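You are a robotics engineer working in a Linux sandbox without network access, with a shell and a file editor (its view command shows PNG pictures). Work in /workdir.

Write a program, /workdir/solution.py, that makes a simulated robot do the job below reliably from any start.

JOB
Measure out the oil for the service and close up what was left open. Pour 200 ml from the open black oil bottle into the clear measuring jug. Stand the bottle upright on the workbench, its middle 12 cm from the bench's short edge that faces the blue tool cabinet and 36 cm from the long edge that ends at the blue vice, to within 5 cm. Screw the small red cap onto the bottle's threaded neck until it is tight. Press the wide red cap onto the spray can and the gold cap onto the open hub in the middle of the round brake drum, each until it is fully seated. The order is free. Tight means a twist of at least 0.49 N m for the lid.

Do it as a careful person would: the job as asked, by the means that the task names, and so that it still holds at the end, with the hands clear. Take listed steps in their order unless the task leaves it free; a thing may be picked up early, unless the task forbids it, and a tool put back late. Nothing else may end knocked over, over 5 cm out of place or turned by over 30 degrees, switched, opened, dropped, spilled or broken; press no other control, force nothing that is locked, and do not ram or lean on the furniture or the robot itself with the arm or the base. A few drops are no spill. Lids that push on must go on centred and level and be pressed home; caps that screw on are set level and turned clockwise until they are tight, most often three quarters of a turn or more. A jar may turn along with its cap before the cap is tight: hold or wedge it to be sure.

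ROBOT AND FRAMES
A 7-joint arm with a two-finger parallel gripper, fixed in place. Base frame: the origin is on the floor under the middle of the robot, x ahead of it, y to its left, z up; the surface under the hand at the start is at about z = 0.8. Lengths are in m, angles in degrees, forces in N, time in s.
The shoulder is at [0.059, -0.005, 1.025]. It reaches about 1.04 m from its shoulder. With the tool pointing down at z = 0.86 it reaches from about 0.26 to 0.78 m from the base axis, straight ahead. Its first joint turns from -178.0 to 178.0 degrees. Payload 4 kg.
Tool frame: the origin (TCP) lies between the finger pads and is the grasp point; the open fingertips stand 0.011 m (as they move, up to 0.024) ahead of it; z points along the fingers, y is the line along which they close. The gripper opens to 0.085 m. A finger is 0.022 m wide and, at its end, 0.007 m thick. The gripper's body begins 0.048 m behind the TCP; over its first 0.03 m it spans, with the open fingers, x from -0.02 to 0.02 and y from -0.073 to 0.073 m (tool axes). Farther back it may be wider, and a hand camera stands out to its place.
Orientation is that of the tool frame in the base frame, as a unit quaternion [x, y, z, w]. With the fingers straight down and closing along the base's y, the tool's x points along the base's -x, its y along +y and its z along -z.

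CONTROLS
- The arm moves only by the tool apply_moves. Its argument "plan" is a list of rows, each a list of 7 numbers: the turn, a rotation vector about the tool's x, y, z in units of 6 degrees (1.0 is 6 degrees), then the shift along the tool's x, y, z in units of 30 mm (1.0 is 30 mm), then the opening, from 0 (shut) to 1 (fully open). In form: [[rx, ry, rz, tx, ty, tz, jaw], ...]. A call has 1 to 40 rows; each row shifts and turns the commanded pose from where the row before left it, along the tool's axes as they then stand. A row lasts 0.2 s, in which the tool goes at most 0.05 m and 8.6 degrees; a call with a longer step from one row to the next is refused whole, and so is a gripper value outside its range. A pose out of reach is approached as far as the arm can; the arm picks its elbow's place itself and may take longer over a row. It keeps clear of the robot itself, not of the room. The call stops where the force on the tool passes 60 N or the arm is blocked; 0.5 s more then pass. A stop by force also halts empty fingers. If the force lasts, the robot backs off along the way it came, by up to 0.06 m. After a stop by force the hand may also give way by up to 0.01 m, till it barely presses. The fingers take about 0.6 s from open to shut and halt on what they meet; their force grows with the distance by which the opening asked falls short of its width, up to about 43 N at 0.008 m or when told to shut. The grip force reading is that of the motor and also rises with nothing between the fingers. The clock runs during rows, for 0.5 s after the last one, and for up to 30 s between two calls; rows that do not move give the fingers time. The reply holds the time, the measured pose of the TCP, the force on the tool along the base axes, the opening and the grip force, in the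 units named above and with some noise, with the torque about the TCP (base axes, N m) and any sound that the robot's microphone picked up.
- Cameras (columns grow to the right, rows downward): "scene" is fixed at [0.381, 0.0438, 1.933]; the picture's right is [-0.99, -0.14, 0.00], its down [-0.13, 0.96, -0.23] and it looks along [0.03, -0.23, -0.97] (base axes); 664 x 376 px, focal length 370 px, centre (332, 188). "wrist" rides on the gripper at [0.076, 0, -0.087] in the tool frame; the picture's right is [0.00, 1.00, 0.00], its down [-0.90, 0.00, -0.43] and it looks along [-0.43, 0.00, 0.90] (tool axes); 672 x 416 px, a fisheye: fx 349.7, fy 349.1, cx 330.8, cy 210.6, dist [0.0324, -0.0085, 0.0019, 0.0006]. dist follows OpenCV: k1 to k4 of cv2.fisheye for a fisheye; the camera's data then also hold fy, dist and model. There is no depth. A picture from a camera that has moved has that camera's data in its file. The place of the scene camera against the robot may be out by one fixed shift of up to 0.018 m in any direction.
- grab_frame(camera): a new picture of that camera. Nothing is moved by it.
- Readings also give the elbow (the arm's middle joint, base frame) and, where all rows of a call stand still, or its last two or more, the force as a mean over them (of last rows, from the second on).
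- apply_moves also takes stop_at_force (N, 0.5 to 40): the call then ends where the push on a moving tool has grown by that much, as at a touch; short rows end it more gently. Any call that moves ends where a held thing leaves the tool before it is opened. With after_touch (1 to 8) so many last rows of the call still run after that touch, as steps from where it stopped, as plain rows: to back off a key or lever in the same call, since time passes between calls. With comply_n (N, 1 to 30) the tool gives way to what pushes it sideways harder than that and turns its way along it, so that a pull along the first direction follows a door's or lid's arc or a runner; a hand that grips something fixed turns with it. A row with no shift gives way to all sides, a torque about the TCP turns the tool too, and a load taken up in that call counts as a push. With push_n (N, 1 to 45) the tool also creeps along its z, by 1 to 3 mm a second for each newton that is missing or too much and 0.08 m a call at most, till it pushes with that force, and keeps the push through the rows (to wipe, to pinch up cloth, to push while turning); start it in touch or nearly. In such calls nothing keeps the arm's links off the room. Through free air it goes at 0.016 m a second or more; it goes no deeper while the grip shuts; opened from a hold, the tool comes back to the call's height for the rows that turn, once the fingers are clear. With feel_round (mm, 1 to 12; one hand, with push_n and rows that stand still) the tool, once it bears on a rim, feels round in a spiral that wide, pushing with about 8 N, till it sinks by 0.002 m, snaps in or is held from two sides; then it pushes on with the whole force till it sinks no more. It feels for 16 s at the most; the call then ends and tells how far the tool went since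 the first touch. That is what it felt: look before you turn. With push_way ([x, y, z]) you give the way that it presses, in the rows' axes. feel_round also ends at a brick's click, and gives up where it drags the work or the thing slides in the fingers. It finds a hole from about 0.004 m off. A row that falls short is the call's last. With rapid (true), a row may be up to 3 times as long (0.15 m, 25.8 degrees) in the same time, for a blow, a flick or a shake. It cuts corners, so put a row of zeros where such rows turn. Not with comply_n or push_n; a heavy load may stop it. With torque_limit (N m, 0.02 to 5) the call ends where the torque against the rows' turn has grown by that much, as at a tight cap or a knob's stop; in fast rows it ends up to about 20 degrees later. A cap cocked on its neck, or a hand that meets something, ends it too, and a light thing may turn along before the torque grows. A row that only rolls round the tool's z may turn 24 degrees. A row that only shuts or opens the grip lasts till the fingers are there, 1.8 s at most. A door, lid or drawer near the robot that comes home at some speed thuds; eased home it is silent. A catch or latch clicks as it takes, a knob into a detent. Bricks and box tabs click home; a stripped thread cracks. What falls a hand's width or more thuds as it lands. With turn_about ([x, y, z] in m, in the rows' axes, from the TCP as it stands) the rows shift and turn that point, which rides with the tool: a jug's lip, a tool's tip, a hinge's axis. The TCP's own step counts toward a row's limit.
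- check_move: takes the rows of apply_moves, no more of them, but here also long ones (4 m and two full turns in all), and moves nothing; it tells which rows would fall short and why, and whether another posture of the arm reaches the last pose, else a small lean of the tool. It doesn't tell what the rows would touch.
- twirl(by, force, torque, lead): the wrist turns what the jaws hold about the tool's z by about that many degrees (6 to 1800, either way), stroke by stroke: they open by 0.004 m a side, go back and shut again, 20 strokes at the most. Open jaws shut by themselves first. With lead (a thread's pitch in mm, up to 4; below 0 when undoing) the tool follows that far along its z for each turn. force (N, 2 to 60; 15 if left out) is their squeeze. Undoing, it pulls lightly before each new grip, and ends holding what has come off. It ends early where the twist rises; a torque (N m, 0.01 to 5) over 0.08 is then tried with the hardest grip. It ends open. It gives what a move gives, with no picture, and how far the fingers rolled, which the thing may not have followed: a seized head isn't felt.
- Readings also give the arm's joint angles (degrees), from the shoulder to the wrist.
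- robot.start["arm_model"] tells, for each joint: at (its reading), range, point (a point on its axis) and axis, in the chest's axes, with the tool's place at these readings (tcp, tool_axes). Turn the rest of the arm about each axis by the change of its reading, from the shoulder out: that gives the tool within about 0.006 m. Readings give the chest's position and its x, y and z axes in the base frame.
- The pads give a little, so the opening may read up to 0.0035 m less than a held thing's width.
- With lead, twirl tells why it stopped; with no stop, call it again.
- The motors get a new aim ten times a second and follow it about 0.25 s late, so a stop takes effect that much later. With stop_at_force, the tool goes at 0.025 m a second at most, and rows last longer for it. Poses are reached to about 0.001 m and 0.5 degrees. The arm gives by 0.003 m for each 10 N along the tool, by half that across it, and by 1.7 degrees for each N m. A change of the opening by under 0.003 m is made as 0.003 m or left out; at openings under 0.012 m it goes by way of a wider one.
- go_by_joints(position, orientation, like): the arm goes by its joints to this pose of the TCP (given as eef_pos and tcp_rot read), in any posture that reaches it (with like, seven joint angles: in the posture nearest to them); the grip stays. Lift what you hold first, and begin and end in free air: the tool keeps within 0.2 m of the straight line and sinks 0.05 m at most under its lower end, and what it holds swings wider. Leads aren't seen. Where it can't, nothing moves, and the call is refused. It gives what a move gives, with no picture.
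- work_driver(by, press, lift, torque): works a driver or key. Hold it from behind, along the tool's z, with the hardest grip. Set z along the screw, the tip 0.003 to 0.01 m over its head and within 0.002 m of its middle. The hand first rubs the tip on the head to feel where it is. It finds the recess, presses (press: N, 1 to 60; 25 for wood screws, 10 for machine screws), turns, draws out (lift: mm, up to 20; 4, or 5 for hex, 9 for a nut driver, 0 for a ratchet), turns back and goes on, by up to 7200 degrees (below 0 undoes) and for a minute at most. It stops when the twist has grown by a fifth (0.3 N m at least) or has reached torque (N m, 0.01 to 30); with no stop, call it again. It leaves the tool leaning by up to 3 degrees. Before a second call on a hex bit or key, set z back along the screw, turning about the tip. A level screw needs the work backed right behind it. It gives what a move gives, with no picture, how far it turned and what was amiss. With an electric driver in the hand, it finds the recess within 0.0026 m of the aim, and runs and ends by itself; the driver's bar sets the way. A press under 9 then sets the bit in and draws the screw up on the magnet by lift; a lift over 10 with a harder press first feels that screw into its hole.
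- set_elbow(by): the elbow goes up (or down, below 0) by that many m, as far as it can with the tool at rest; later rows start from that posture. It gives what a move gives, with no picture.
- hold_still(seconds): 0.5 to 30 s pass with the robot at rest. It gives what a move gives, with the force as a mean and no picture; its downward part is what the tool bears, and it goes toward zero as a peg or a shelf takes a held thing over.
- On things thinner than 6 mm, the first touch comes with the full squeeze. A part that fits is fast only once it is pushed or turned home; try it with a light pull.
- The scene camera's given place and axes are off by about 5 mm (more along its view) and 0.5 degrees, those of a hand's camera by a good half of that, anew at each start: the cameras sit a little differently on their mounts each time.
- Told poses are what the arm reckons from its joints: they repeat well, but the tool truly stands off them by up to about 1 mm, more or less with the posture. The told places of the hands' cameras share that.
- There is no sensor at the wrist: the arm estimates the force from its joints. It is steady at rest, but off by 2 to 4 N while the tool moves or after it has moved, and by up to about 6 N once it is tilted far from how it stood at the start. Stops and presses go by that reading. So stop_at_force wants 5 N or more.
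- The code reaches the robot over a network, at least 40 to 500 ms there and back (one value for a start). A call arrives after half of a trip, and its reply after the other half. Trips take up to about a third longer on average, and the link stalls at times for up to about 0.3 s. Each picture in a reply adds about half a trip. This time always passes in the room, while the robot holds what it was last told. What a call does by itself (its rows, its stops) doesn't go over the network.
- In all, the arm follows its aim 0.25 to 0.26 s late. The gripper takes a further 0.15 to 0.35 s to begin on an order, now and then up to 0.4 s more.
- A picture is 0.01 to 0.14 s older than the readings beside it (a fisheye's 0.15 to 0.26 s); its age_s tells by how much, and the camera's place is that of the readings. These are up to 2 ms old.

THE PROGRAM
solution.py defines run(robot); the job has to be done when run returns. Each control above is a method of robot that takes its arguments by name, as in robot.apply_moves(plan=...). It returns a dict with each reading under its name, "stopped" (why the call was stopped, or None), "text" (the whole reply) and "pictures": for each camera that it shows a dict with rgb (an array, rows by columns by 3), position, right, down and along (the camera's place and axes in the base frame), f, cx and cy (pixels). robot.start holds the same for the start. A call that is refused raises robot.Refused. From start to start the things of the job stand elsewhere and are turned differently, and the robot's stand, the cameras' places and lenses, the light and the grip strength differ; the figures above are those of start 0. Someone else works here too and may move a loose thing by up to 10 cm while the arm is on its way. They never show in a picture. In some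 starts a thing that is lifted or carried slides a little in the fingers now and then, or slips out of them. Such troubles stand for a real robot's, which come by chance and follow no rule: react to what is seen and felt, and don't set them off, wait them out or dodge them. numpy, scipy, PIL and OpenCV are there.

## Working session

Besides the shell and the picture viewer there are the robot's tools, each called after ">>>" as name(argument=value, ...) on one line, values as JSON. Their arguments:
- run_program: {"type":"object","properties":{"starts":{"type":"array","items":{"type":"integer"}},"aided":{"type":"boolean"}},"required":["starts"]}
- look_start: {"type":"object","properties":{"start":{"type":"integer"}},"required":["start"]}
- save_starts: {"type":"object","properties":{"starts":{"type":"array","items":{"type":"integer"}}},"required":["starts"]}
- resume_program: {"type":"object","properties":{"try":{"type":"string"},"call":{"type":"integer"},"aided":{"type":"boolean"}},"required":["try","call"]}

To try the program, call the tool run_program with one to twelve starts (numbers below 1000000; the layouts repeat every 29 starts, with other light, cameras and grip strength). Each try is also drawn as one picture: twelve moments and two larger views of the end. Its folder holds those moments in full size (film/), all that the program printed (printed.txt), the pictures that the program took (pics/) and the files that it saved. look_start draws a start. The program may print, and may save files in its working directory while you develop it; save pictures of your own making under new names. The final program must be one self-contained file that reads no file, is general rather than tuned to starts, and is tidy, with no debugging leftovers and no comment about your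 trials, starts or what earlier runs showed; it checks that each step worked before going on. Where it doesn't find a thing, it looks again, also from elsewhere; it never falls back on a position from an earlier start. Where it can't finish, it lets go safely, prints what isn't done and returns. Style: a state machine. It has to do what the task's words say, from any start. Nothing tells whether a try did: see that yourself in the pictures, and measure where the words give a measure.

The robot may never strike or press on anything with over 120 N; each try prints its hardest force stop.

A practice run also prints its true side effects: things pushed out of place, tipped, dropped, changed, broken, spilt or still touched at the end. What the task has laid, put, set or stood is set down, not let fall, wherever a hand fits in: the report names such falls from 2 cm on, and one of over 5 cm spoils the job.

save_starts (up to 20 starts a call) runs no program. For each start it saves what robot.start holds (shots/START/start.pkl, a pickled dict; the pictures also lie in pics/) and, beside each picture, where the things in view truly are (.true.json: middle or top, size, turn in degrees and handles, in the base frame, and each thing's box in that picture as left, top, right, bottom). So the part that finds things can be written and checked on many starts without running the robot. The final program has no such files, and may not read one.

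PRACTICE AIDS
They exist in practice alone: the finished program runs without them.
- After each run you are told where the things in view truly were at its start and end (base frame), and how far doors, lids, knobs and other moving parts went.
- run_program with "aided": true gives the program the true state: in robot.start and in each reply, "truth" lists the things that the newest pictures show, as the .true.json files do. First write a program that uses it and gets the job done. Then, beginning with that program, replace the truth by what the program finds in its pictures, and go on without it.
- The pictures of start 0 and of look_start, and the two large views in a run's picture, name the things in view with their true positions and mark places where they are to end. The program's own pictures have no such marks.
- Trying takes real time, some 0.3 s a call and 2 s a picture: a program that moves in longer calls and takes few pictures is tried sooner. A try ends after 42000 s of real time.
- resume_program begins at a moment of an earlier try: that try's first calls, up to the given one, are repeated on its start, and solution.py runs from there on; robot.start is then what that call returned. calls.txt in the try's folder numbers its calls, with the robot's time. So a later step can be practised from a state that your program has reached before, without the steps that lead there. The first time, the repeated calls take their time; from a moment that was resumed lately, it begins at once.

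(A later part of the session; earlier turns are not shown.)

```bash
cd /workdir; cat dev/p6_job.py
```

```text
# --------------------------------------------------------------------------------------------------------- job

# How a thing is held from above: its width as the jaws read it, the opening asked, the fingers' height over its foot.
Hold = namedtuple("Hold", "width ask low")
HOLDS = {"gold cap": Hold(0.0496, 0, 0.012), "wide cap": Hold(0.0612, 0.056, 0.012), "small cap": Hold(0.0393, 0, 0.003),
         "can": Hold(0.064, 0.06, 0.108), "bottle": Hold(0.033, 0, 0.199)}
SIDE_HOLD = Hold(0.0552, 0, 0.125)
# What a cap goes on, the height of that seat's top and of the cap's foot when it is on, and the push that sets it.
Cap = namedtuple("Cap", "seat rim home push")
CAPS = {"gold cap": Cap("drum", 0.068, 0.060, 24), "wide cap": Cap("can", 0.161, 0.130, 14),
        "small cap": Cap("bottle", 0.223, 0.205, 10)}
# Each thing that is carried, as balls about its foot.
LOADS = {"gold cap": np.array([[0, 0, 0.015, 0.028]]), "wide cap": np.array([[0, 0, 0.022, 0.036]]),
         "small cap": np.array([[0, 0, 0.011, 0.021]]),
         "can": np.array([[0, 0, z, 0.033] for z in (0.02, 0.055, 0.09, 0.128)]),
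         "bottle": np.array([[x, 0, z, 0.029] for x in (-0.032, 0, 0.032) for z in (0.02, 0.052, 0.084, 0.116, 0.148)]
                            + [[0, 0, 0.2, 0.022]])}
AROUND = range(-165, 181, 15)
OPEN = 0.085
OIL_WANTED, OIL_NEWTONS_PER_ML, STEEPEST = 200, 0.00853, 102
TIGHT_TORQUE = 0.62
GOAL_FROM_CORNER = np.array([-0.12, -0.36, 0])
WEDGE_FROM_VICE = np.array([-0.092, -0.035, 0])
DUTIES = {"gold cap": "the gold cap is not pressed home on the hub",
          "wide cap": "the wide cap is not pressed home on the spray can",
          "oil": "the oil is not measured out",
          "bottle": "the bottle does not stand at its place",
          "small cap": "the small cap is not tight on the bottle"}


def top_grip(name, azimuth, lean):
    """The tool's pose that holds a round thing from above, about the thing's foot."""
    hold, rot = HOLDS[name], leaning(azimuth, lean)
    edge = 0.011 * min(1, lean / 25)
    height = hold.low + (0.011 - edge) * np.sin(np.radians(lean))
    return height * UP - rot @ [-edge, 0, fingertip(hold.width)], rot


def side_grip(end, pitch):
    """The tool's pose that holds the bottle by its broad faces, coming from one end."""
    return SIDE_HOLD.low * UP - 0.026 * heading(end), leaning(end, 90 - pitch)


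def tipped(jug, way, side, tilt):
    """The bottle's pose when it tips toward the azimuth way, one broad side down, its lip over the jug."""
    rot = turn(UP, way + 90 * side) @ turn([1, 0, 0], side * tilt)
    height = np.interp(tilt, (0, 30, 45, 60, 75, 100), (0.315, 0.285, 0.26, 0.235, 0.21, 0.195))
    lip = jug + height * UP - np.interp(tilt, (0, 30, 45), (0.11, 0.05, 0.02)) * heading(way)
    return lip - rot @ [0, -side * 0.0165, 0.21], rot


def standing(grip, foot, azimuth):
    """The tool's pose, facing the azimuth, at which a thing in this grip stands upright on a place."""
    return chain((foot, turn(UP, azimuth - facing(grip[1]))), grip)


def as_load(name, pose):
    """A thing's balls in the tool frame, given its pose there."""
    return np.column_stack([LOADS[name][:, :3] @ pose[1].T + pose[0], LOADS[name][:, 3]])


class Job:
    """The state machine. Each state is a method that returns the next state; a Trouble leads to recover."""

    def __init__(self, robot):
        self.robot, self.room = robot, Room()
        self.arm = Arm(robot, self.room)
        self.eye = Eye(robot, self.arm, self.room)
        self.todo = list(DUTIES)
        self.duty = "survey"
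        self.failures, self.shifted = Counter(), Counter()
        self.oil, self.tilt = 0.0, 30.0

    def run(self):
        state = self.survey
        while state:
            try:
                state = state()
            except (Trouble, self.robot.Refused) as trouble:
                print("%s: %s" % (state.__name__, trouble))
                self.failures[self.duty] += 1
                state = self.recover if sum(self.failures.values()) < 12 else None
        for duty in self.todo:
            print("Not done:", DUTIES[duty])

    # States

    def survey(self):
        self.duty = "survey"
        fitted = [name for name in CAPS if name not in self.todo]
        names = [name for name in LOOSE if name not in fitted + [CAPS[cap].seat for cap in fitted]]
        for swing in (0, 12, -12):
            self.eye.survey(names, swing)
            names = [name for name in names if name not in self.eye.things]
            if not names:
                break
        return self.choose

    def choose(self):
        ready = [duty for duty in self.todo if self.failures[duty] < 4 and not ("oil" in self.todo and duty in ("bottle", "small cap"))
                 and not ("bottle" in self.todo and duty == "small cap")]
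        if not ready:
            return self.finish
        self.duty = min(ready, key=self.failures.get if False else lambda duty: self.failures[duty])
        return self.take_cap if self.duty in CAPS else self.take_bottle

    def take_cap(self):
        name, cap = self.duty, CAPS[self.duty]
        seat = self.place_of(cap.seat)
        self.eye.look_at(name)
        grips, costs = [], []
        for lean in (0,) if name == "small cap" else (0, 15, 25, 35, 45, 55):
            grip = top_grip(name, 0, lean)
            onward = self.arm.price(self.ways_onto(seat, grip), skip=(cap.seat, name), load=as_load(name, undo(grip)))
            grips += [top_grip(name, azimuth, lean) for azimuth in AROUND]
            costs += [onward + lean / 60] * len(AROUND)
        if self.price_of_taking(name, self.eye.things[name], grips, costs) == np.inf and "can" not in self.shifted:
            self.shift_can(name, grips, costs)
            return self.take_cap
        self.take(name, grips, costs, HOLDS[name])
        return self.set_cap

    def set_cap(self):
        arm, eye, name, cap = self.arm, self.eye, self.duty, CAPS[self.duty]
        paths = self.ways_onto(self.place_of(cap.seat), undo(eye.held[name]))
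        path = paths[arm.reach(paths, skip=(cap.seat,))]
        view = eye.snap()
        eye.refit_load(name, view)
        moved = eye.spot(cap.seat, eye.past_load(view))
        if moved is None:
            raise Trouble("the %s is not where it was" % cap.seat)
        if moved > 0.015:
            return self.set_cap
        home = standing(undo(eye.held[name]), at(self.place_of(cap.seat), cap.home), facing(path[2][1]))
        arm.trace([raised(home, cap.rim - cap.home + 0.03)])
        arm.trace([raised(home, cap.rim - cap.home + 0.008)], 0.02)
        arm.sounds = ""
        arm.touch(raised(home, -0.003), 7)
        if arm.p[2] > home[0][2] + 0.0045:
            arm.press(10, 5, feel_round=5)
        if arm.p[2] > home[0][2] + 0.006:
            raise Trouble("the %s does not go onto its seat" % name)
        self.holds(name, HOLDS[name].width)
        if name == "small cap":
            return self.run_down
        arm.press(cap.push, 10)
        self.let_go(name, (at(self.place_of(cap.seat), cap.home), LEVEL))
        arm.trace([raised(arm.pose, 0.08)], 0.02)
        return self.check_cap if "snap" in arm.sounds else self.press_cap

    def press_cap(self):
        """Presses the cap home from above with the shut fingertips."""
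        arm, name = self.arm, self.duty
        lean = np.degrees(np.arcsin(abs(arm.rot[2, 0])))
        rot = leaning(facing(arm.rot), lean)
        tip = rot @ [-0.011 * min(1, lean / 10), 0, fingertip(0.01)]
        top = self.place_of(name) + SHAPES[name].height * UP - tip, rot
        arm.grip(0)
        arm.trace([raised(top, 0.03), raised(top, 0.006)], 0.02)
        for force in (20, 33, 45):
            if "snap" not in arm.sounds:
                arm.press(force, 12)
        arm.trace([raised(top, 0.08)], 0.02)
        arm.grip(OPEN)
        if "snap" not in arm.sounds:
            raise Trouble("the %s did not snap home" % name)
        return self.check_cap

    def check_cap(self):
        self.todo.remove(self.duty)
        return self.choose

    def take_bottle(self):
        jug = self.place_of("jug")
        bottle = self.eye.look_at("bottle")
        grips, costs = [], []
        for pitch in (12, 20, 28, 36):
            grip = side_grip(0, pitch)
            load = as_load("bottle", undo(grip))
            onward = self.arm.price(*self.ways_to_goal(grip), skip=("bottle", "bench"), load=load, laden=range(3))
            if "oil" in self.todo:
                onward += self.arm.price(self.ways_to_pour(jug, grip)[0], skip=("bottle",), load=load, wanted=0.02)
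            grips += [grip, side_grip(180, pitch)]
            costs += [onward + abs(pitch - 22) / 40] * 2
        if self.price_of_taking("bottle", bottle, grips, costs) == np.inf and self.shifted["bottle"] < 2:
            goal = self.eye.corner[0] + self.eye.corner[1] @ GOAL_FROM_CORNER
            poses = [(bottle[0] + share * (goal - bottle[0]), bottle[1] @ turn(UP, yaw))
                     for share in (0.4, 1) for yaw in range(-90, 91, 30)]
            self.shift("bottle", poses, [self.price_of_taking("bottle", pose, grips, costs) for pose in poses])
            return self.take_bottle
        self.take("bottle", grips, costs, SIDE_HOLD, 0.02)
        return self.measure if "oil" in self.todo else self.stand_bottle

    def measure(self):
        """With the bottle upright in the hand, finds the jug and reads how much oil is in it."""
        arm, eye = self.arm, self.eye
        grip, jug = undo(eye.held["bottle"]), self.place_of("jug")
        paths, costs = [], []
        for azimuth in AROUND:
            for height in (0.05, 0.11, 0.17):
                for column in (125, 537):
                    p, rot = standing(grip, at(jug, height), azimuth)
                    paths.append([eye.sighting(jug + 0.04 * UP, rot, (column, 215), p[2])])
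                    costs.append(10 * height + 5 * eye.blocked(paths[-1][0], jug + 0.02 * UP, ("jug",)))
        arm.reach(paths, costs, eye.held["bottle"][1][:, 2], least=0.02, wanted=0.05)
        view = eye.past_load(eye.snap())
        moved = eye.spot("jug", view)
        if moved is None:
            raise Trouble("the jug is not where it was")
        if moved > 0.03:
            return self.measure
        self.oil = read_oil(view, self.place_of("jug"))
        if self.oil is None:
            raise Trouble("the oil's level can't be made out")
        if self.oil < OIL_WANTED - 7:
            return self.pour
        self.todo.remove("oil")
        self.duty = "bottle"
        return self.stand_bottle

    def pour(self):
        """Tips the bottle step by step, and meters the oil by how the load lightens while the arm is at rest."""
        arm = self.arm
        grip, jug = undo(self.eye.held["bottle"]), self.place_of("jug")
        paths, choices = self.ways_to_pour(jug, grip)
        way, side = choices[arm.reach(paths, upright=grip[1][2], wanted=0.02)]

        def tip(start, end, swing):
            tilts = np.linspace(start, end, int(np.ceil(abs(end - start) / swing)) + 1)[1:]
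            arm.trace([chain(tipped(jug, way, side, tilt), grip) for tilt in tilts], 0.045, 8)

        missing = OIL_WANTED - self.oil
        amount = missing - 15 if missing > 60 else missing
        tip(0, self.tilt, 4)
        poured, since = 0.0, arm.reply["time"]
        while True:
            brisk = float(np.clip((amount - poured) / 15, 1.2, 5))
            flowed, rate = self.meter(amount - poured, brisk, since)
            poured, since = poured + flowed, arm.reply["time"]
            if poured + rate > amount or self.tilt >= STEEPEST:
                break
            step = np.interp(self.tilt, (50, 80), (4, 1.5)) * np.clip((amount - poured) / 120, 0.3, 1)
            tip(self.tilt, self.tilt + step, 4)
            self.tilt += step
        tip(self.tilt, 0, 5)
        if self.tilt >= STEEPEST and poured < 5:
            raise Trouble("no more oil comes")
        self.tilt -= 0.5
        return self.measure

    def stand_bottle(self):
        arm, eye = self.arm, self.eye
        paths, costs = self.ways_to_goal(undo(eye.held["bottle"]))
        path = paths[arm.reach(paths, costs, eye.held["bottle"][1][:, 2], skip=("bench",), laden=range(3))]
        self.set_down("bottle", path[2])
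        arm.trace([backed(arm.pose, 0.02), path[-1]], 0.02)
        self.todo.remove("bottle")
        return self.choose

    def run_down(self):
        """Turns the small cap down its thread, until the bottle goes round with it."""
        arm, eye = self.arm, self.eye
        for _ in range(4):
            before = eye.things["bottle"]
            arm.roll([10] * 29, push_n=18)
            view = eye.past_load(eye.snap())
            guesses = [(before[0], turn(UP, yaw)) for yaw in range(0, 180, 20)]
            pose, quality = best_fit(SHAPES["bottle"], [view], guesses, level_spread(0.008, 12))
            if quality < SHAPES["bottle"].sure:
                raise Trouble("the bottle does not show under the hand")
            eye.note("bottle", pose)
            arm.grip(0.06)
            if abs(wrapped(azimuth_of(pose[1][:, 0]) - azimuth_of(before[1][:, 0]), 180)) > 8:
                self.let_go("small cap", (at(arm.p, CAPS["small cap"].home), LEVEL))
                arm.trace([raised(arm.pose, 0.05)])
                return self.wedge
            arm.roll([-20] * 14 + [-10])
            arm.grip(0)
        raise Trouble("the small cap does not take the thread")

    def wedge(self):
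        """Carries the bottle by its cap to the vice, whose back keeps it from turning, and tightens the cap there."""
        arm, eye = self.arm, self.eye
        bottle, vice = eye.things["bottle"], eye.things["vice"]
        start = at(self.place_of("small cap"), 0), bottle[1]
        grips = [raised(top_grip("small cap", end, 0), CAPS["small cap"].home) for end in (0, 180)]
        wedge = vice[0] + vice[1] @ WEDGE_FROM_VICE
        paths, costs, choices = [], [], []
        for grip in grips:
            for yaw in (90, -90):
                for lift, aside in ((0.022, 0.02), (0.022, 0.035), (0.022, 0.005), (0.05, 0.02), (0.1, 0.02)):
                    end = wedge, vice[1] @ turn(UP, yaw)
                    near = wedge + vice[1] @ [-aside, 0, 0], end[1]
                    far = near[0] + vice[1] @ [0, -0.07, 0], end[1]
                    way = [raised(pose, lift) for pose in (start, *line(start, far, count=5), *line(far, near, count=2))]
                    paths.append([chain(pose, grip) for pose in way])
                    costs.append(20 * lift)
                    choices.append((grip, end))
        index = arm.reach([[raised(path[0], 0.03)] + path + [rolled(path[-1], 45)] for path in paths], costs,
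                          skip=("bottle", "small cap", "bench"), load=as_load("bottle", undo(grips[0])), laden=range(1, 9),
                          wanted=0.015, least=0.002)
        path, (grip, end) = paths[index], choices[index]
        arm.trace([chain(start, grip)], 0.015)
        arm.grip(0)
        self.holds("small cap", HOLDS["small cap"].width)
        self.hold("bottle", undo(grip))
        arm.trace(path, 0.015, 5)
        snug = chain(end, grip)
        arm.trace([raised((snug[0] + vice[1] @ [-0.006, 0, 0], snug[1]), 0.003), raised(snug, 0.002)], 0.004)
        tight = self.tighten()
        arm.trace([raised(arm.pose, 0.012)], 0.004)
        arm.trace(path[::-1], 0.012, 4)
        self.set_down("bottle", chain(start, grip))
        arm.trace([raised(arm.pose, 0.08)])
        if not tight:
            raise Trouble("the small cap did not come tight")
        self.todo.remove("small cap")
        return self.choose

    def recover(self):
        return self.finish

    def finish(self):
        self.arm.rise(0.05)

    # Steps that the states share

    def place_of(self, name):
        if name not in self.eye.things:
            raise Trouble("the %s has not been found" % name)
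        return self.eye.things[name][0]

    def ways_onto(self, seat, grip):
        """Paths that bring the cap onto its seat, each beginning where the seat is in view."""
        cap, paths = CAPS[self.duty], []
        for azimuth in AROUND:
            home = standing(grip, at(seat, cap.home), azimuth_of(seat) + azimuth)
            over = raised(home, cap.rim - cap.home + 0.03)
            look = self.eye.sighting(at(seat, cap.rim), home[1], (331, 130), over[0][2] + 0.04)
            turns = [rolled(home, by) for by in range(50, 301, 50)] if self.duty == "small cap" else []
            paths.append([look, over, home] + turns)
        return paths

    @staticmethod
    def ways_to_pour(jug, grip):
        choices = [(way, side) for way in range(0, 360, 10) for side in (1, -1)]
        tilts = np.linspace(0, STEEPEST, 8)
        return [[chain(tipped(jug, *choice, tilt), grip) for tilt in tilts] for choice in choices], choices

    def ways_to_goal(self, grip):
        corner, rot = self.eye.corner
        paths, costs = [], []
        for offset in [np.zeros(3), *circle(0.022, 6)]:
            for azimuth in AROUND[::2]:
                down = standing(grip, corner + rot @ (GOAL_FROM_CORNER + offset), azimuth_of(rot[:, 0]) + azimuth)
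                clear = backed(down, 0.02)
                paths.append([raised(down, 0.12), raised(down, 0.06), down, clear, raised(clear, 0.08), raised(clear, 0.17)])
                costs.append(40 * np.linalg.norm(offset))
        return paths, costs

    @staticmethod
    def ways_to_take(name, pose, grips, back):
        """Paths down to each grip on a thing and up again, beginning where the fingers are well above it."""
        paths = []
        for grip in grips:
            tool, lift = chain(pose, grip), SHAPES[name].height - grip[0][2] + 0.06
            before = backed(tool, back)
            paths.append([raised(before, lift), raised(before, lift / 2), before, tool, raised(tool, 0.05)])
        return paths

    def price_of_taking(self, name, pose, grips, costs):
        return self.arm.price(self.ways_to_take(name, pose, grips, 0.02 * (name == "bottle")), costs, skip=(name, "bench"))

    def take(self, name, grips, costs, hold, back=0.0, lift=0.05):
        """Grips a thing in the best of several ways (the tool's poses about its foot) and lifts it."""
        arm, eye = self.arm, self.eye
        for _ in range(4):
            index = arm.reach(self.ways_to_take(name, eye.things[name], grips, back), costs, skip=(name, "bench"))
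            moved = eye.spot(name, eye.snap())
            if moved is None:
                eye.look_at(name)
            elif moved < 0.008:
                break
        else:
            raise Trouble("the %s does not stay in place" % name)
        over, _, before, tool, _ = self.ways_to_take(name, eye.things[name], [grips[index]], back)[0]
        arm.trace([over])
        if arm.touch(before, 10) or (back and arm.touch(tool, 10)):
            raise Trouble("the hand met something on its way to the %s" % name)
        arm.grip(hold.ask)
        self.holds(name, hold.width)
        p, rot = chain(undo(arm.pose), eye.things[name])
        self.hold(name, (p - (p + rot @ (grips[index][0][2] * UP))[1] * LEVEL[1], rot))
        arm.trace([raised(arm.pose, lift)], 0.015)
        self.holds(name, hold.width)

    def shift_can(self, name, grips, costs):
        """Sets the spray can a little aside, where it stands too close to a cap for the hand."""
        can = self.eye.look_at("can")
        poses, prices = [(can[0] + offset, LEVEL) for offset in circle(0.04, 12)], []
        for pose in poses:
            self.eye.note("can", pose)
            prices.append(self.price_of_taking(name, self.eye.things[name], grips, costs))
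        self.eye.note("can", can)
        self.shift("can", poses, prices)

    def shift(self, name, poses, costs):
        """Takes a thing from above, carries it low over the bench and stands it at the best of several poses."""
        arm, start = self.arm, self.eye.things[name]
        self.shifted[name] += 1
        if min(costs) == np.inf:
            raise Trouble("there is no better place for the %s" % name)
        leans = (25, 35, 50) if name == "can" else (0, 20, 35)
        grips = [top_grip(name, azimuth, lean) for lean in leans for azimuth in AROUND]
        self.take(name, grips, np.repeat(leans, len(AROUND)) / 100, HOLDS[name], lift=0.018)
        grip, paths, prices = undo(self.eye.held[name]), [], []
        for pose, cost in zip(poses, costs):
            for lift in (0.018, 0.05, 0.1, 0.18):
                way = [raised(step, lift) for step in (start, *line(start, pose, count=6))] + [pose, raised(pose, 0.07)]
                paths.append([chain(step, grip) for step in way])
                prices.append(cost + 15 * lift + 3 * apart(start[0], pose[0]) + angle_between(start[1], pose[1]) / 300)
        options = arm.options(paths, prices, ("bench",), here=True, wanted=0.02, least=0.004)
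        if not options:
            raise Trouble("no way found to set the %s aside" % name)
        *way, down, clear = paths[options[0][1]]
        arm.trace(way, 0.015, 5)
        self.set_down(name, down)
        arm.trace([clear], 0.02)

    def holds(self, name, width):
        if abs(self.arm.width - width) > 0.004:
            raise Trouble("the fingers don't hold the %s" % name)

    def hold(self, name, pose):
        self.eye.forget(name)
        self.eye.held = {name: pose}
        self.arm.load = as_load(name, pose)

    def let_go(self, name, pose):
        self.arm.grip(OPEN)
        self.eye.held, self.arm.load = {}, NO_BALLS
        self.eye.note(name, pose)

    def set_down(self, name, down):
        """Lowers what is held until the bench bears it, and lets go."""
        arm = self.arm
        arm.trace([raised(down, 0.018)], 0.02)
        if not arm.touch(raised(down, -0.012), 7):
            raise Trouble("the %s does not come to stand" % name)
        p, rot = chain(arm.pose, self.eye.held[name])
        self.let_go(name, (at(p, 0), turn(UP, azimuth_of(rot[:, 0]))))

    def twist(self, count):
        """The torque against a clockwise turn. Each move shifts the reading, so this is a mean over several."""
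        readings = []
        for k in range(count):
            self.arm.roll([0.3, -0.3])
            readings.append(self.arm.reply["torque"][2])
        return float(np.mean(readings))

    def tighten(self):
        arm = self.arm
        slack = self.twist(8)
        arm.trace([raised(arm.pose, -0.011)], 0.003)
        readings = []
        for _ in range(22):
            arm.roll([1, 1])
            readings.append(arm.reply["torque"][2] - slack)
            if np.mean(readings[-3:]) > TIGHT_TORQUE - 0.1 and self.twist(6) - slack > TIGHT_TORQUE:
                return True
        return self.twist(10) - slack > 0.52

    def meter(self, amount, brisk, since):
        """Rests while oil flows briskly and less than the amount has come. Gives the millilitres and the last rate."""
        times, weights = [], []
        while True:
            weights.append(self.arm.wait(0.7)[2] / OIL_NEWTONS_PER_ML)
            times.append(self.arm.reply["time"])
            if len(times) >= 3:
                first, rate = (max(0, np.polyfit(times[part], weights[part], 1)[0]) for part in (slice(4), slice(-4, None)))
                flowed = weights[-1] - weights[0] + first * (times[0] - since)
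                if rate < brisk or flowed + rate > amount:
                    return (flowed if flowed > 4 else 0.0), rate


def run(robot):
    Job(robot).run()
```

```bash
cd /workdir; cat dev/p3_view.py dev/p4_find.py
```

```text
# ------------------------------------------------------------------------------------------------------ vision

CAMERA_AT = np.array([0.0761, 0.0, -0.0865])
CAMERA_SLANT = 25.5
CAMERA_AXES = np.array([[0.0, 1, 0], [-1, 0, 0], [0, 0, 1]]) @ turn([0, 1, 0], CAMERA_SLANT)


def camera_pose(place, azimuth, lean):
    """The tool's pose that puts the hand's camera at a place, looking down and by lean toward the azimuth."""
    rot = leaning(azimuth, lean + CAMERA_SLANT)
    return place - rot @ CAMERA_AT, rot


def fingertip(width):
    """How far the fingertips stand ahead of the TCP at this opening."""
    return 0.0247 - 0.057 * (1 - np.sqrt(1 - ((width / 2 - 0.0053) / 0.057) ** 2))


def sample(image, uv):
    """The picture's values at these pixels (an array of any shape by 2)."""
    flat = np.nan_to_num(uv).astype(np.float32).reshape(-1, uv.shape[-2], 2)
    values = cv2.remap(image, flat, None, cv2.INTER_LINEAR, borderMode=cv2.BORDER_CONSTANT)
    return values.reshape(uv.shape[:-1] + image.shape[2:])


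def ramp(value, low, high):
    return np.clip((value - low) / (high - low), 0, 1)


class Grid:
    """A square map of the bench's plane: rows follow y, columns follow x."""

    def __init__(self, centre, half, cell):
        count = int(round(half / cell))
        self.cell, self.size = cell, 2 * count + 1
        self.corner = np.asarray(centre[:2], float) - count * cell

    def points(self, height):
        y, x = np.mgrid[:self.size, :self.size] * self.cell
        return np.stack([x + self.corner[0], y + self.corner[1], np.full(x.shape, BENCH_Z + height)], -1)

    def read(self, values, xy):
        index = (xy - self.corner) / self.cell
        return ndimage.map_coordinates(values, [index[..., 1], index[..., 0]], order=1, mode="nearest")

    def peak(self, values):
        row, column = np.unravel_index(np.argmax(values), values.shape)
        return self.corner + self.cell * np.array([column, row]), float(values[row, column])


class Lens:
    """The hand camera's fisheye model, in the camera's axes."""

    def __init__(self, picture):
        self.focal = np.array([picture["f"], picture["fy"]])
        self.centre = np.array([picture["cx"], picture["cy"]])
        self.bend = np.array([*picture["dist"][::-1], 1.0])
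        self.shape = picture["rgb"].shape[:2]

    def pixel(self, points):
        off = np.hypot(points[..., 0], points[..., 1]) + 1e-12
        angle = np.arctan2(off, points[..., 2])
        return points[..., :2] * (angle * np.polyval(self.bend, angle ** 2) / off)[..., None] * self.focal + self.centre

    def ray(self, pixels):
        flat = (np.asarray(pixels, float) - self.centre) / self.focal
        angle = bent = np.linalg.norm(flat, axis=-1, keepdims=True) + 1e-12
        for _ in range(6):
            angle = bent / np.polyval(self.bend, angle ** 2)
        return np.concatenate([flat * np.sin(angle) / bent, np.cos(angle)], -1)


def hand_mask(shape, width):
    """Where a picture is free of the fingers at this opening."""
    mask = np.ones(shape, np.uint8)
    shut = 1 - width / 0.085
    left = np.array([[-9, 425], [-9, 375], [40, 325], [120, 322], [180, 250], [222, 250], [226, 312], [198, 392],
                     [255, 392], [340, 398], [340, 425]], float)
    left[2:8] += shut * np.array([[95, -20], [115, -25], [122, -15], [116, -15], [116, -15], [140, 0]])
    cv2.fillPoly(mask, [np.int32(left), np.int32(np.column_stack([664 - left[:, 0], left[:, 1]]))], 0)
    mask[-40:, -12:] = 0
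    return cv2.erode(mask, cv2.getStructuringElement(cv2.MORPH_ELLIPSE, (25, 25)), borderValue=1).astype(np.float32)


def edge_map(colours):
    """Edges as two channels, cos and sin of twice the normal's angle, each times the edge's distinctness."""
    gx, gy = (cv2.Sobel(colours, -1, *way, scale=0.125) for way in ((1, 0), (0, 1)))
    xx, yy, xy = (gx * gx).sum(2), (gy * gy).sum(2), (gx * gy).sum(2)
    strength = np.sqrt(xx + yy) + 1e-6
    scale = strength * (2 * cv2.GaussianBlur(strength, (0, 0), 3) + 0.012)
    return np.dstack([xx - yy, 2 * xy]) / scale[..., None]


class View:
    """A picture of the hand's camera, with the camera's pose corrected by the mount's error."""

    def __init__(self, picture, width=0.085, mount=np.zeros(6)):
        self.lens = Lens(picture)
        self.rgb = picture["rgb"].astype(np.float32)
        self.free = hand_mask(self.lens.shape, width)
        self.told = np.array(picture["position"]), np.array([picture["right"], picture["down"], picture["along"]])
        self.correct(mount)
        mix = np.float32([[1, -1, 0], [0, 1, -1], [1 / 3, 1 / 3, 1 / 3]])
        self.colours = np.log(cv2.GaussianBlur(self.rgb, (0, 0), 0.7) + 10) @ mix.T
        self.edges = edge_map(self.colours)
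        self.maps = {}

    def correct(self, mount):
        place, axes = self.told
        self.place = place + mount[:3] @ axes
        self.axes = Rotation.from_rotvec(mount[3:]).as_matrix() @ Rotation.from_matrix(axes).as_matrix()

    def balance(self, tint):
        """Sorts the pixels into colour classes, relative to the bench, whose tint is given."""
        red, yellow = (self.colours[..., :2] - tint).transpose(2, 0, 1)
        red = np.where((self.rgb[..., 0] > 243) & (self.rgb[..., 2] < 240), np.maximum(red, 0), red)
        light = self.colours[..., 2]
        off = np.hypot(cv2.GaussianBlur(red, (0, 0), 1.5), cv2.GaussianBlur(yellow, (0, 0), 1.5))
        benchlike = light[(off < 0.03) & (self.free > 0) & (light > 4.3)]
        light = light - (np.median(benchlike) if len(benchlike) > 2000 else 5.2)
        self.maps = {
            "red": ramp(red, 0.15, 0.35),
            "rust": ramp(red, 0.05, 0.15) * ramp(red, 0.5, 0.35) * ramp(light, -0.8, -0.5),
            "gold": ramp(yellow - red, 0.08, 0.22) * ramp(light, -0.7, -0.4),
            "oil": ramp(yellow, 0.05, 0.12) * ramp(light, -0.15, -0.35),
            "blue": ramp(-yellow, 0.2, 0.35),
            "dark": ramp(light, -0.45, -0.85),
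            "bench": ramp(off, 0.07, 0.035) * ramp(light, -0.7, -0.45) * ramp(light, 0.4, 0.25)}

    def hide(self, shape, pose, margin=9):
        """Takes the pixels that a thing covers out of use."""
        for _, hull in shape.hulls(self, pose):
            hull = np.int32(np.clip(hull, -2000, 2000))
            cv2.fillPoly(self.free, [hull], 0)
            cv2.polylines(self.free, [hull], True, 0, 2 * margin)

    def pixel(self, points):
        return self.lens.pixel((points - self.place) @ self.axes.T)

    def ray(self, pixels):
        return self.lens.ray(pixels) @ self.axes


def bench_tint(views):
    """The commonest tint among the light pixels of views that mostly show the bench."""
    tints = np.concatenate([cv2.GaussianBlur(view.colours, (0, 0), 2)[40:240:4, 130:540:4].reshape(-1, 3)
                            for view in views])
    tints = tints[tints[:, 2] > np.median(tints[:, 2]) - 0.3, :2]
    tint = np.median(tints, 0)
    for _ in range(10):
        tint = tints[np.linalg.norm(tints - tint, axis=1) < 0.025].mean(0)
    return tint


def find_mount(views):
    """The error of the camera's mount (shift, turn), from features that several views have in common."""
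    sift = cv2.SIFT_create(1200, contrastThreshold=0.008, enable_precise_upscale=True)
    features = []
    for view in views:
        points, codes = sift.detectAndCompute(view.rgb.mean(2).astype(np.uint8), view.free.astype(np.uint8))
        features.append((view.lens.ray([point.pt for point in points]), codes))
    matches = []
    for i, j in zip(*np.triu_indices(len(views), 1)):
        if np.linalg.norm(views[i].place - views[j].place) > 0.04:
            for best, second in cv2.BFMatcher().knnMatch(features[i][1], features[j][1], k=2):
                if best.distance < 0.8 * second.distance:
                    matches.append((i, j, *features[i][0][best.queryIdx], *features[j][0][best.trainIdx]))
    matches = np.array(matches)

    def misses(mount):
        """By what angle the two rays of each match miss each other, and the height at which they pass."""
        for view in views:
            view.correct(mount)
        places, axes = np.array([view.place for view in views]), np.array([view.axes for view in views])
        i, j = matches[:, :2].astype(int).T
        a, b = np.einsum("nk,nkl->nl", matches[:, 2:5], axes[i]), np.einsum("nk,nkl->nl", matches[:, 5:], axes[j])
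        base, normal = places[j] - places[i], np.cross(a, b)
        depth = (np.cross(base, b) * normal).sum(1) / (normal ** 2).sum(1)
        miss = (base * unit(normal)).sum(1) / np.abs(depth)
        return miss, (places[i, 2] + depth * a[:, 2] - BENCH_Z) * np.linalg.norm(normal, axis=1) / np.abs(depth)

    matches = matches[np.abs(misses(np.zeros(6))[0]) < 0.025]
    spread = np.array([0.003] * 3 + [0.005] * 3)
    mount = np.zeros(6)
    for tolerance, flat in ((0.004, 0), (0.0015, 0.012), (0.001, 0.005), (0.001, 0.003)):
        on_bench = np.abs(misses(mount)[1]) < flat

        def errors(x):
            miss, height = misses(x * spread)
            return np.concatenate([miss / tolerance, height[on_bench] / tolerance, x])

        mount = optimize.least_squares(errors, mount / spread, loss="cauchy").x * spread
    return mount


def ring(radius, height, count=48):
    return circle(radius, count) + height * UP


def oblong(length, width, corner, height, middle=0.0):
    """A level rectangle with round corners."""
    points = circle(corner, 32) @ turn(UP, 360 / 64)
    return points + np.sign(points) * [length / 2 - corner, width / 2 - corner, 0] + [middle, 0, height]


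def lathed(*profile):
    return np.concatenate([ring(radius, height) for radius, height in profile])


class Shape:
    """The looks of a thing, about the middle of its foot.

    parts are convex clouds of points; rims are closed edges that show from above; cues are what singles it out
    on the bench: (map, height, inner radius, outer radius, weight); sure is the least fit that is believed.
    """

    def __init__(self, sure, height, parts, rims=(), cues=(), colour=None):
        self.sure, self.height = sure, height
        self.parts, self.rims, self.cues, self.colour = parts, list(rims), cues, colour

    def hulls(self, view, pose):
        pixels = [view.pixel(part @ pose[1].T + pose[0]).astype(np.float32) for part in self.parts]
        corners = [cv2.convexHull(uv, returnPoints=False)[:, 0] for uv in pixels]
        return [(part[i], uv[i]) for part, uv, i in zip(self.parts, pixels, corners)]

    def outline(self, view, pose):
        """Points along the edges: where they are, their normals in the picture, which are contour, which are seen."""
        hulls = self.hulls(view, pose)
        found = []
        for k, loop in enumerate([hull[0] for hull in hulls] + self.rims):
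            loop = np.concatenate([loop, loop[:1]])
            steps = np.linalg.norm(np.diff(view.pixel(loop @ pose[1].T + pose[0]), axis=0), axis=1)
            way = np.concatenate([[0], np.cumsum(steps)])
            marks = np.linspace(0, way[-1], int(np.clip(way[-1] / 4, 16, 100)), endpoint=False)
            points, ahead, behind = (np.stack([np.interp(marks + shift, way, c, period=way[-1]) for c in loop.T], 1)
                                     for shift in (0, 1.5, -1.5))
            uv, a, b = (view.pixel(x @ pose[1].T + pose[0]) for x in (points, ahead, behind))
            outer = np.ones(len(uv), bool)
            for j, (_, other) in enumerate(hulls):
                if j != k < len(hulls):
                    outer &= [cv2.pointPolygonTest(other, point, False) < 0 for point in uv.tolist()]
            normals = unit((a - b) @ [[0, -1], [1, 0]] + 1e-9)
            seen = sample(view.free, uv[None])[0] > 0.99
            found.append([part[outer] for part in (points, normals, np.full(len(uv), k < len(hulls)), seen)])
        return [np.concatenate(part) for part in zip(*found)]


SHAPES = {
    "small cap": Shape(
        0.7, 0.022, [lathed((0.0197, 0), (0.0197, 0.0195), (0.0185, 0.021))], [],
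        [("red", 0.012, 0, 0.018, 1), ("red", 0.012, 0.03, 0.038, -2), ("edge", 0.018, 0.018, 0.023, 0.5)], "red"),
    "wide cap": Shape(
        0.7, 0.046, [lathed((0.0322, 0), (0.0317, 0.042), (0.0287, 0.045))], [],
        [("red", 0.023, 0.018, 0.032, 1), ("red", 0.023, 0.056, 0.066, -1), ("edge", 0.04, 0.03, 0.036, 0.5)], "red"),
    "gold cap": Shape(
        0.58, 0.03, [lathed((0.024, 0), (0.028, 0.009), (0.028, 0.011), (0.0238, 0.024), (0.0187, 0.03))], [],
        [("gold", 0.012, 0, 0.028, 1.5), ("gold", 0.012, 0.04, 0.05, -1.5), ("edge", 0.012, 0.026, 0.031, 0.5)],
        "gold"),
    "drum": Shape(
        0.4, 0.068, [lathed((0.0933, 0), (0.0933, 0.0076), (0.0866, 0.0465), (0.0851, 0.0485))],
        [ring(0.0291, 0.0677), ring(0.0237, 0.0677)],
        [("rust", 0.048, 0.068, 0.082, 1), ("rust", 0.048, 0, 0.04, -1), ("edge", 0.048, 0.083, 0.089, 0.5)]),
    "can": Shape(
        0.3, 0.161, [lathed((0.0323, 0), (0.0321, 0.1265), (0.0245, 0.1426), (0.016, 0.149))],
        [ring(0.0319, 0.1265), ring(0.016, 0.149)],
        [("edge", 0.127, 0.029, 0.035, 1), ("edge", 0.149, 0.013, 0.019, 0.5), ("red", 0.004, 0.026, 0.035, 0.6),
         ("red", 0.04, 0, 0.028, -0.5), ("bench", 0.127, 0, 0.028, -0.5), ("dark", 0.127, 0, 0.028, -0.5),
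         ("red", 0.127, 0, 0.028, -0.5)]),
    "jug": Shape(
        0.26, 0.145, [lathed((0.0507, 0.002), (0.056, 0.14), (0.0592, 0.144))],
        [ring(0.0592, 0.144), ring(0.0478, 0.0044)],
        [("edge", 0.144, 0.056, 0.062, 1.5), ("edge", 0.004, 0.045, 0.052, 1.5), ("dark", 0.127, 0, 0.04, -0.5),
         ("red", 0.127, 0, 0.04, -1)]),
    "bottle": Shape(
        0.55, 0.223,
        [np.concatenate([oblong(0.1095, 0.046, 0.0186, 0), oblong(0.1175, 0.054, 0.0186, 0.008),
                         oblong(0.1175, 0.054, 0.0186, 0.147), oblong(0.1017, 0.0524, 0.0242, 0.1626),
                         ring(0.0185, 0.194)]), lathed((0.0165, 0.194), (0.0165, 0.21))], [],
        [("dark", 0.16, 0, 0.026, 0.6), ("dark", 0.2, 0, 0.016, 0.4), ("bench", 0.012, 0, 0.026, -0.5),
         ("bench", 0.09, 0, 0.026, -0.5), ("dark", 0.16, 0.075, 0.09, -0.6), ("dark", 0.012, 0.075, 0.09, -0.3)],
        "dark"),
    "handle": Shape(
        0.1, 0.145, [np.concatenate([oblong(0.035, 0.017, 0.002, h, 0.078) for h in (0.124, 0.131)]),
                     np.concatenate([oblong(0.011, 0.017, 0.002, h, 0.0955) for h in (0.031, 0.124)])],
        [np.array([[-0.0713 + 0.0203 * abs(k), 0.03 * k, 0.144] for k in (-1, 0, 1, 0)])]),
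    "vice": Shape(
        0.55, 0.125, [np.concatenate([oblong(0.13, 0.17, 0.022, h) for h in (0, 0.014)]),
                     np.concatenate([oblong(0.054, 0.142, 0.003, h, 0.0565) for h in (0.082, 0.125)])], [],
        [("blue", 0.04, 0, 0.05, 1), ("blue", 0.0, 0.1, 0.14, -1), ("blue", 0.127, 0, 0.05, 0.3)], "blue"),
    "corner": Shape(0.3, 0, [], [np.outer(np.abs(np.linspace(-0.6, 0.6, 61)), way) for way in ((-1, 0, 0), (0, -1, 0))]),
}


class Chart:
    """Views laid over one another on level planes, where what lies at a plane's height comes out sharp."""

    def __init__(self, views, centre, half):
        self.views, self.grid = views, Grid(centre, half, 0.003)
        self.pixels = {}

    def layer(self, kind, height):
        """The sum of a map over the views, and the number of views that see each cell."""
        if height not in self.pixels:
            points = self.grid.points(height).astype(np.float32)
            self.pixels[height] = [view.pixel(points) for view in self.views]
        total = count = 0
        for view, uv in zip(self.views, self.pixels[height]):
            free = cv2.erode(sample(view.free, uv), np.ones((3, 3)))
            if kind == "edge":
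                total = total + edge_map(sample(view.colours, uv)) * free[..., None]
            else:
                total = total + sample(view.maps[kind], uv) * free
            count = count + free
        return total, count

    def response(self, cues):
        score = 0
        for kind, height, inner, outer, weight in cues:
            offsets = Grid((0, 0), outer, self.grid.cell).points(0)
            radius, angle = np.hypot(offsets[..., 0], offsets[..., 1]), np.arctan2(offsets[..., 1], offsets[..., 0])
            kernel = np.float32((radius >= inner) & (radius <= outer))
            kernel /= kernel.sum()
            total, count = self.layer(kind, height)
            if kind == "edge":
                total = sum(cv2.filter2D(total[..., k], -1, kernel * wave(2 * angle))
                            for k, wave in enumerate((np.cos, np.sin)))
            else:
                total = cv2.filter2D(total, -1, kernel)
            score = score + weight * total / np.maximum(cv2.filter2D(count, -1, kernel), min(1.5, len(self.views) * 0.7))
        return score

    def candidates(self, shape, allowed, count=4):
        """The likeliest places of a thing, with their scores."""
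        xy = self.grid.points(0)[..., :2]
        score = np.where(allowed(xy), self.response(shape.cues), -9)
        for _ in range(count):
            place, value = self.grid.peak(score)
            score[np.linalg.norm(xy - place, axis=-1) < 0.045] = -9
            yield place, value


def fit(shape, views, pose, spread, rounds=5, frame=np.eye(3)):
    """Moves a pose (foot, axes) until the shape's edges lie on those of the views. Gives the pose and how well.

    spread tells how far the pose may be off along and about the axes of frame.
    """
    random = np.random.default_rng(0)
    outlines = [shape.outline(view, pose) for view in views]
    whole = np.mean([len(seen) for *_, seen in outlines])
    evidence = max(sum(seen.sum() for *_, seen in outlines), (0.45 if len(views) == 1 else 1.2) * whole)
    outlines = [[part[seen] for part in parts] for *parts, seen in outlines]
    pivot = shape.height / 2 * UP

    def moved(changes):
        rot = Rotation.from_rotvec(changes[:, 3:] @ frame.T, degrees=True).as_matrix() @ pose[1]
        return pose[0] + changes[:, :3] @ frame.T + pose[1] @ pivot - rot @ pivot, rot

    def scores(changes):
        p, rot = moved(changes)
        total = np.zeros(len(changes))
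        for view, (points, normals, contour) in zip(views, outlines):
            if len(points):
                uv = view.pixel(p[:, None] + points @ rot.transpose(0, 2, 1))
                wave = np.stack([normals[:, 0] ** 2 - normals[:, 1] ** 2, 2 * normals.prod(1)], 1)
                total += (sample(view.edges, uv) * wave).sum((1, 2))
                if shape.colour:
                    inside, outside = (sample(view.maps[shape.colour], uv + side * normals) for side in (-3, 3))
                    total += 0.5 * (inside - outside) @ contour
        return total / evidence

    best = np.zeros(6)
    changes = random.uniform(-1, 1, (300, 6)) * spread
    for _ in range(rounds):
        changes[0] = best
        values = scores(changes)
        elite = changes[np.argsort(-values)[:10]]
        best = elite[0]
        changes = best + random.normal(0, 0.45, (100, 10)) @ (elite - elite.mean(0))
    p, rot = moved(best[None])
    return (p[0], rot[0]), float(values.max())


def level_spread(shift, spin=0.0):
    return np.array([shift, shift, 0, 0, 0, spin])


def best_fit(shape, views, poses, spread):
    """The best fit from several first guesses."""
    pose = max((fit(shape, views, pose, spread, 3) for pose in poses), key=lambda result: result[1])[0]
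    return fit(shape, views, fit(shape, views, pose, spread / 2)[0], spread / 5)


def locate(name, chart, allowed):
    """Where a thing stands upright within the allowed area: (pose, how well it fits)."""
    found = []
    for place, likely in chart.candidates(SHAPES[name], allowed):
        yaws, spread = {"vice": (azimuth_of(-place) + np.arange(-75, 76, 25), level_spread(0.035, 14)),
                        "bottle": (range(0, 180, 30), level_spread(0.02, 17))}.get(name, ([0], level_spread(0.007)))
        pose, quality = best_fit(SHAPES[name], chart.views, [(at(place, 0), turn(UP, yaw)) for yaw in yaws], spread)
        quality *= bool(allowed(pose[0][:2]))
        found.append((quality + 0.5 * likely, pose, quality))
    return max(found, key=lambda result: result[0])[1:]


JUG_FLOOR = 0.0031


def jug_radius(height):
    return 0.0466 + 0.072 * height


def jug_millilitres(level):
    return 1e6 * np.pi / (3 * 0.072) * (jug_radius(level) ** 3 - jug_radius(JUG_FLOOR) ** 3)


def read_oil(view, jug):
    """The millilitres in the jug, from where the oil ends on its far wall, or None if that can't be made out."""
    heights = np.arange(0, 0.075, 0.0002)
    ways = np.array([heading(azimuth_of(jug - view.place) + aside) for aside in range(-50, 51, 2)])
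    uv = view.pixel(jug + jug_radius(heights)[:, None, None] * ways + heights[:, None, None] * UP)
    uv = uv[:, sample(view.free, uv[:250]).min(0) > 0.99]
    if uv.shape[1] < 15:
        return None
    oil = sample(view.maps["oil"], uv).mean(1)
    ending = np.convolve(oil, np.repeat([-1, 1], 25) / 25, "same")[25:-25]
    rough = 25 + int(np.argmax(ending))
    if ending.max() < 0.3:
        return 0.0 if oil[:50].mean() < 0.2 else None
    rise = ndimage.gaussian_filter1d(sample(view.rgb, uv)[..., 2], 3, axis=0, order=1)[rough - 15:rough + 20]
    return jug_millilitres(np.median(heights[rough - 15 + np.argmax(rise, 0)]))
```

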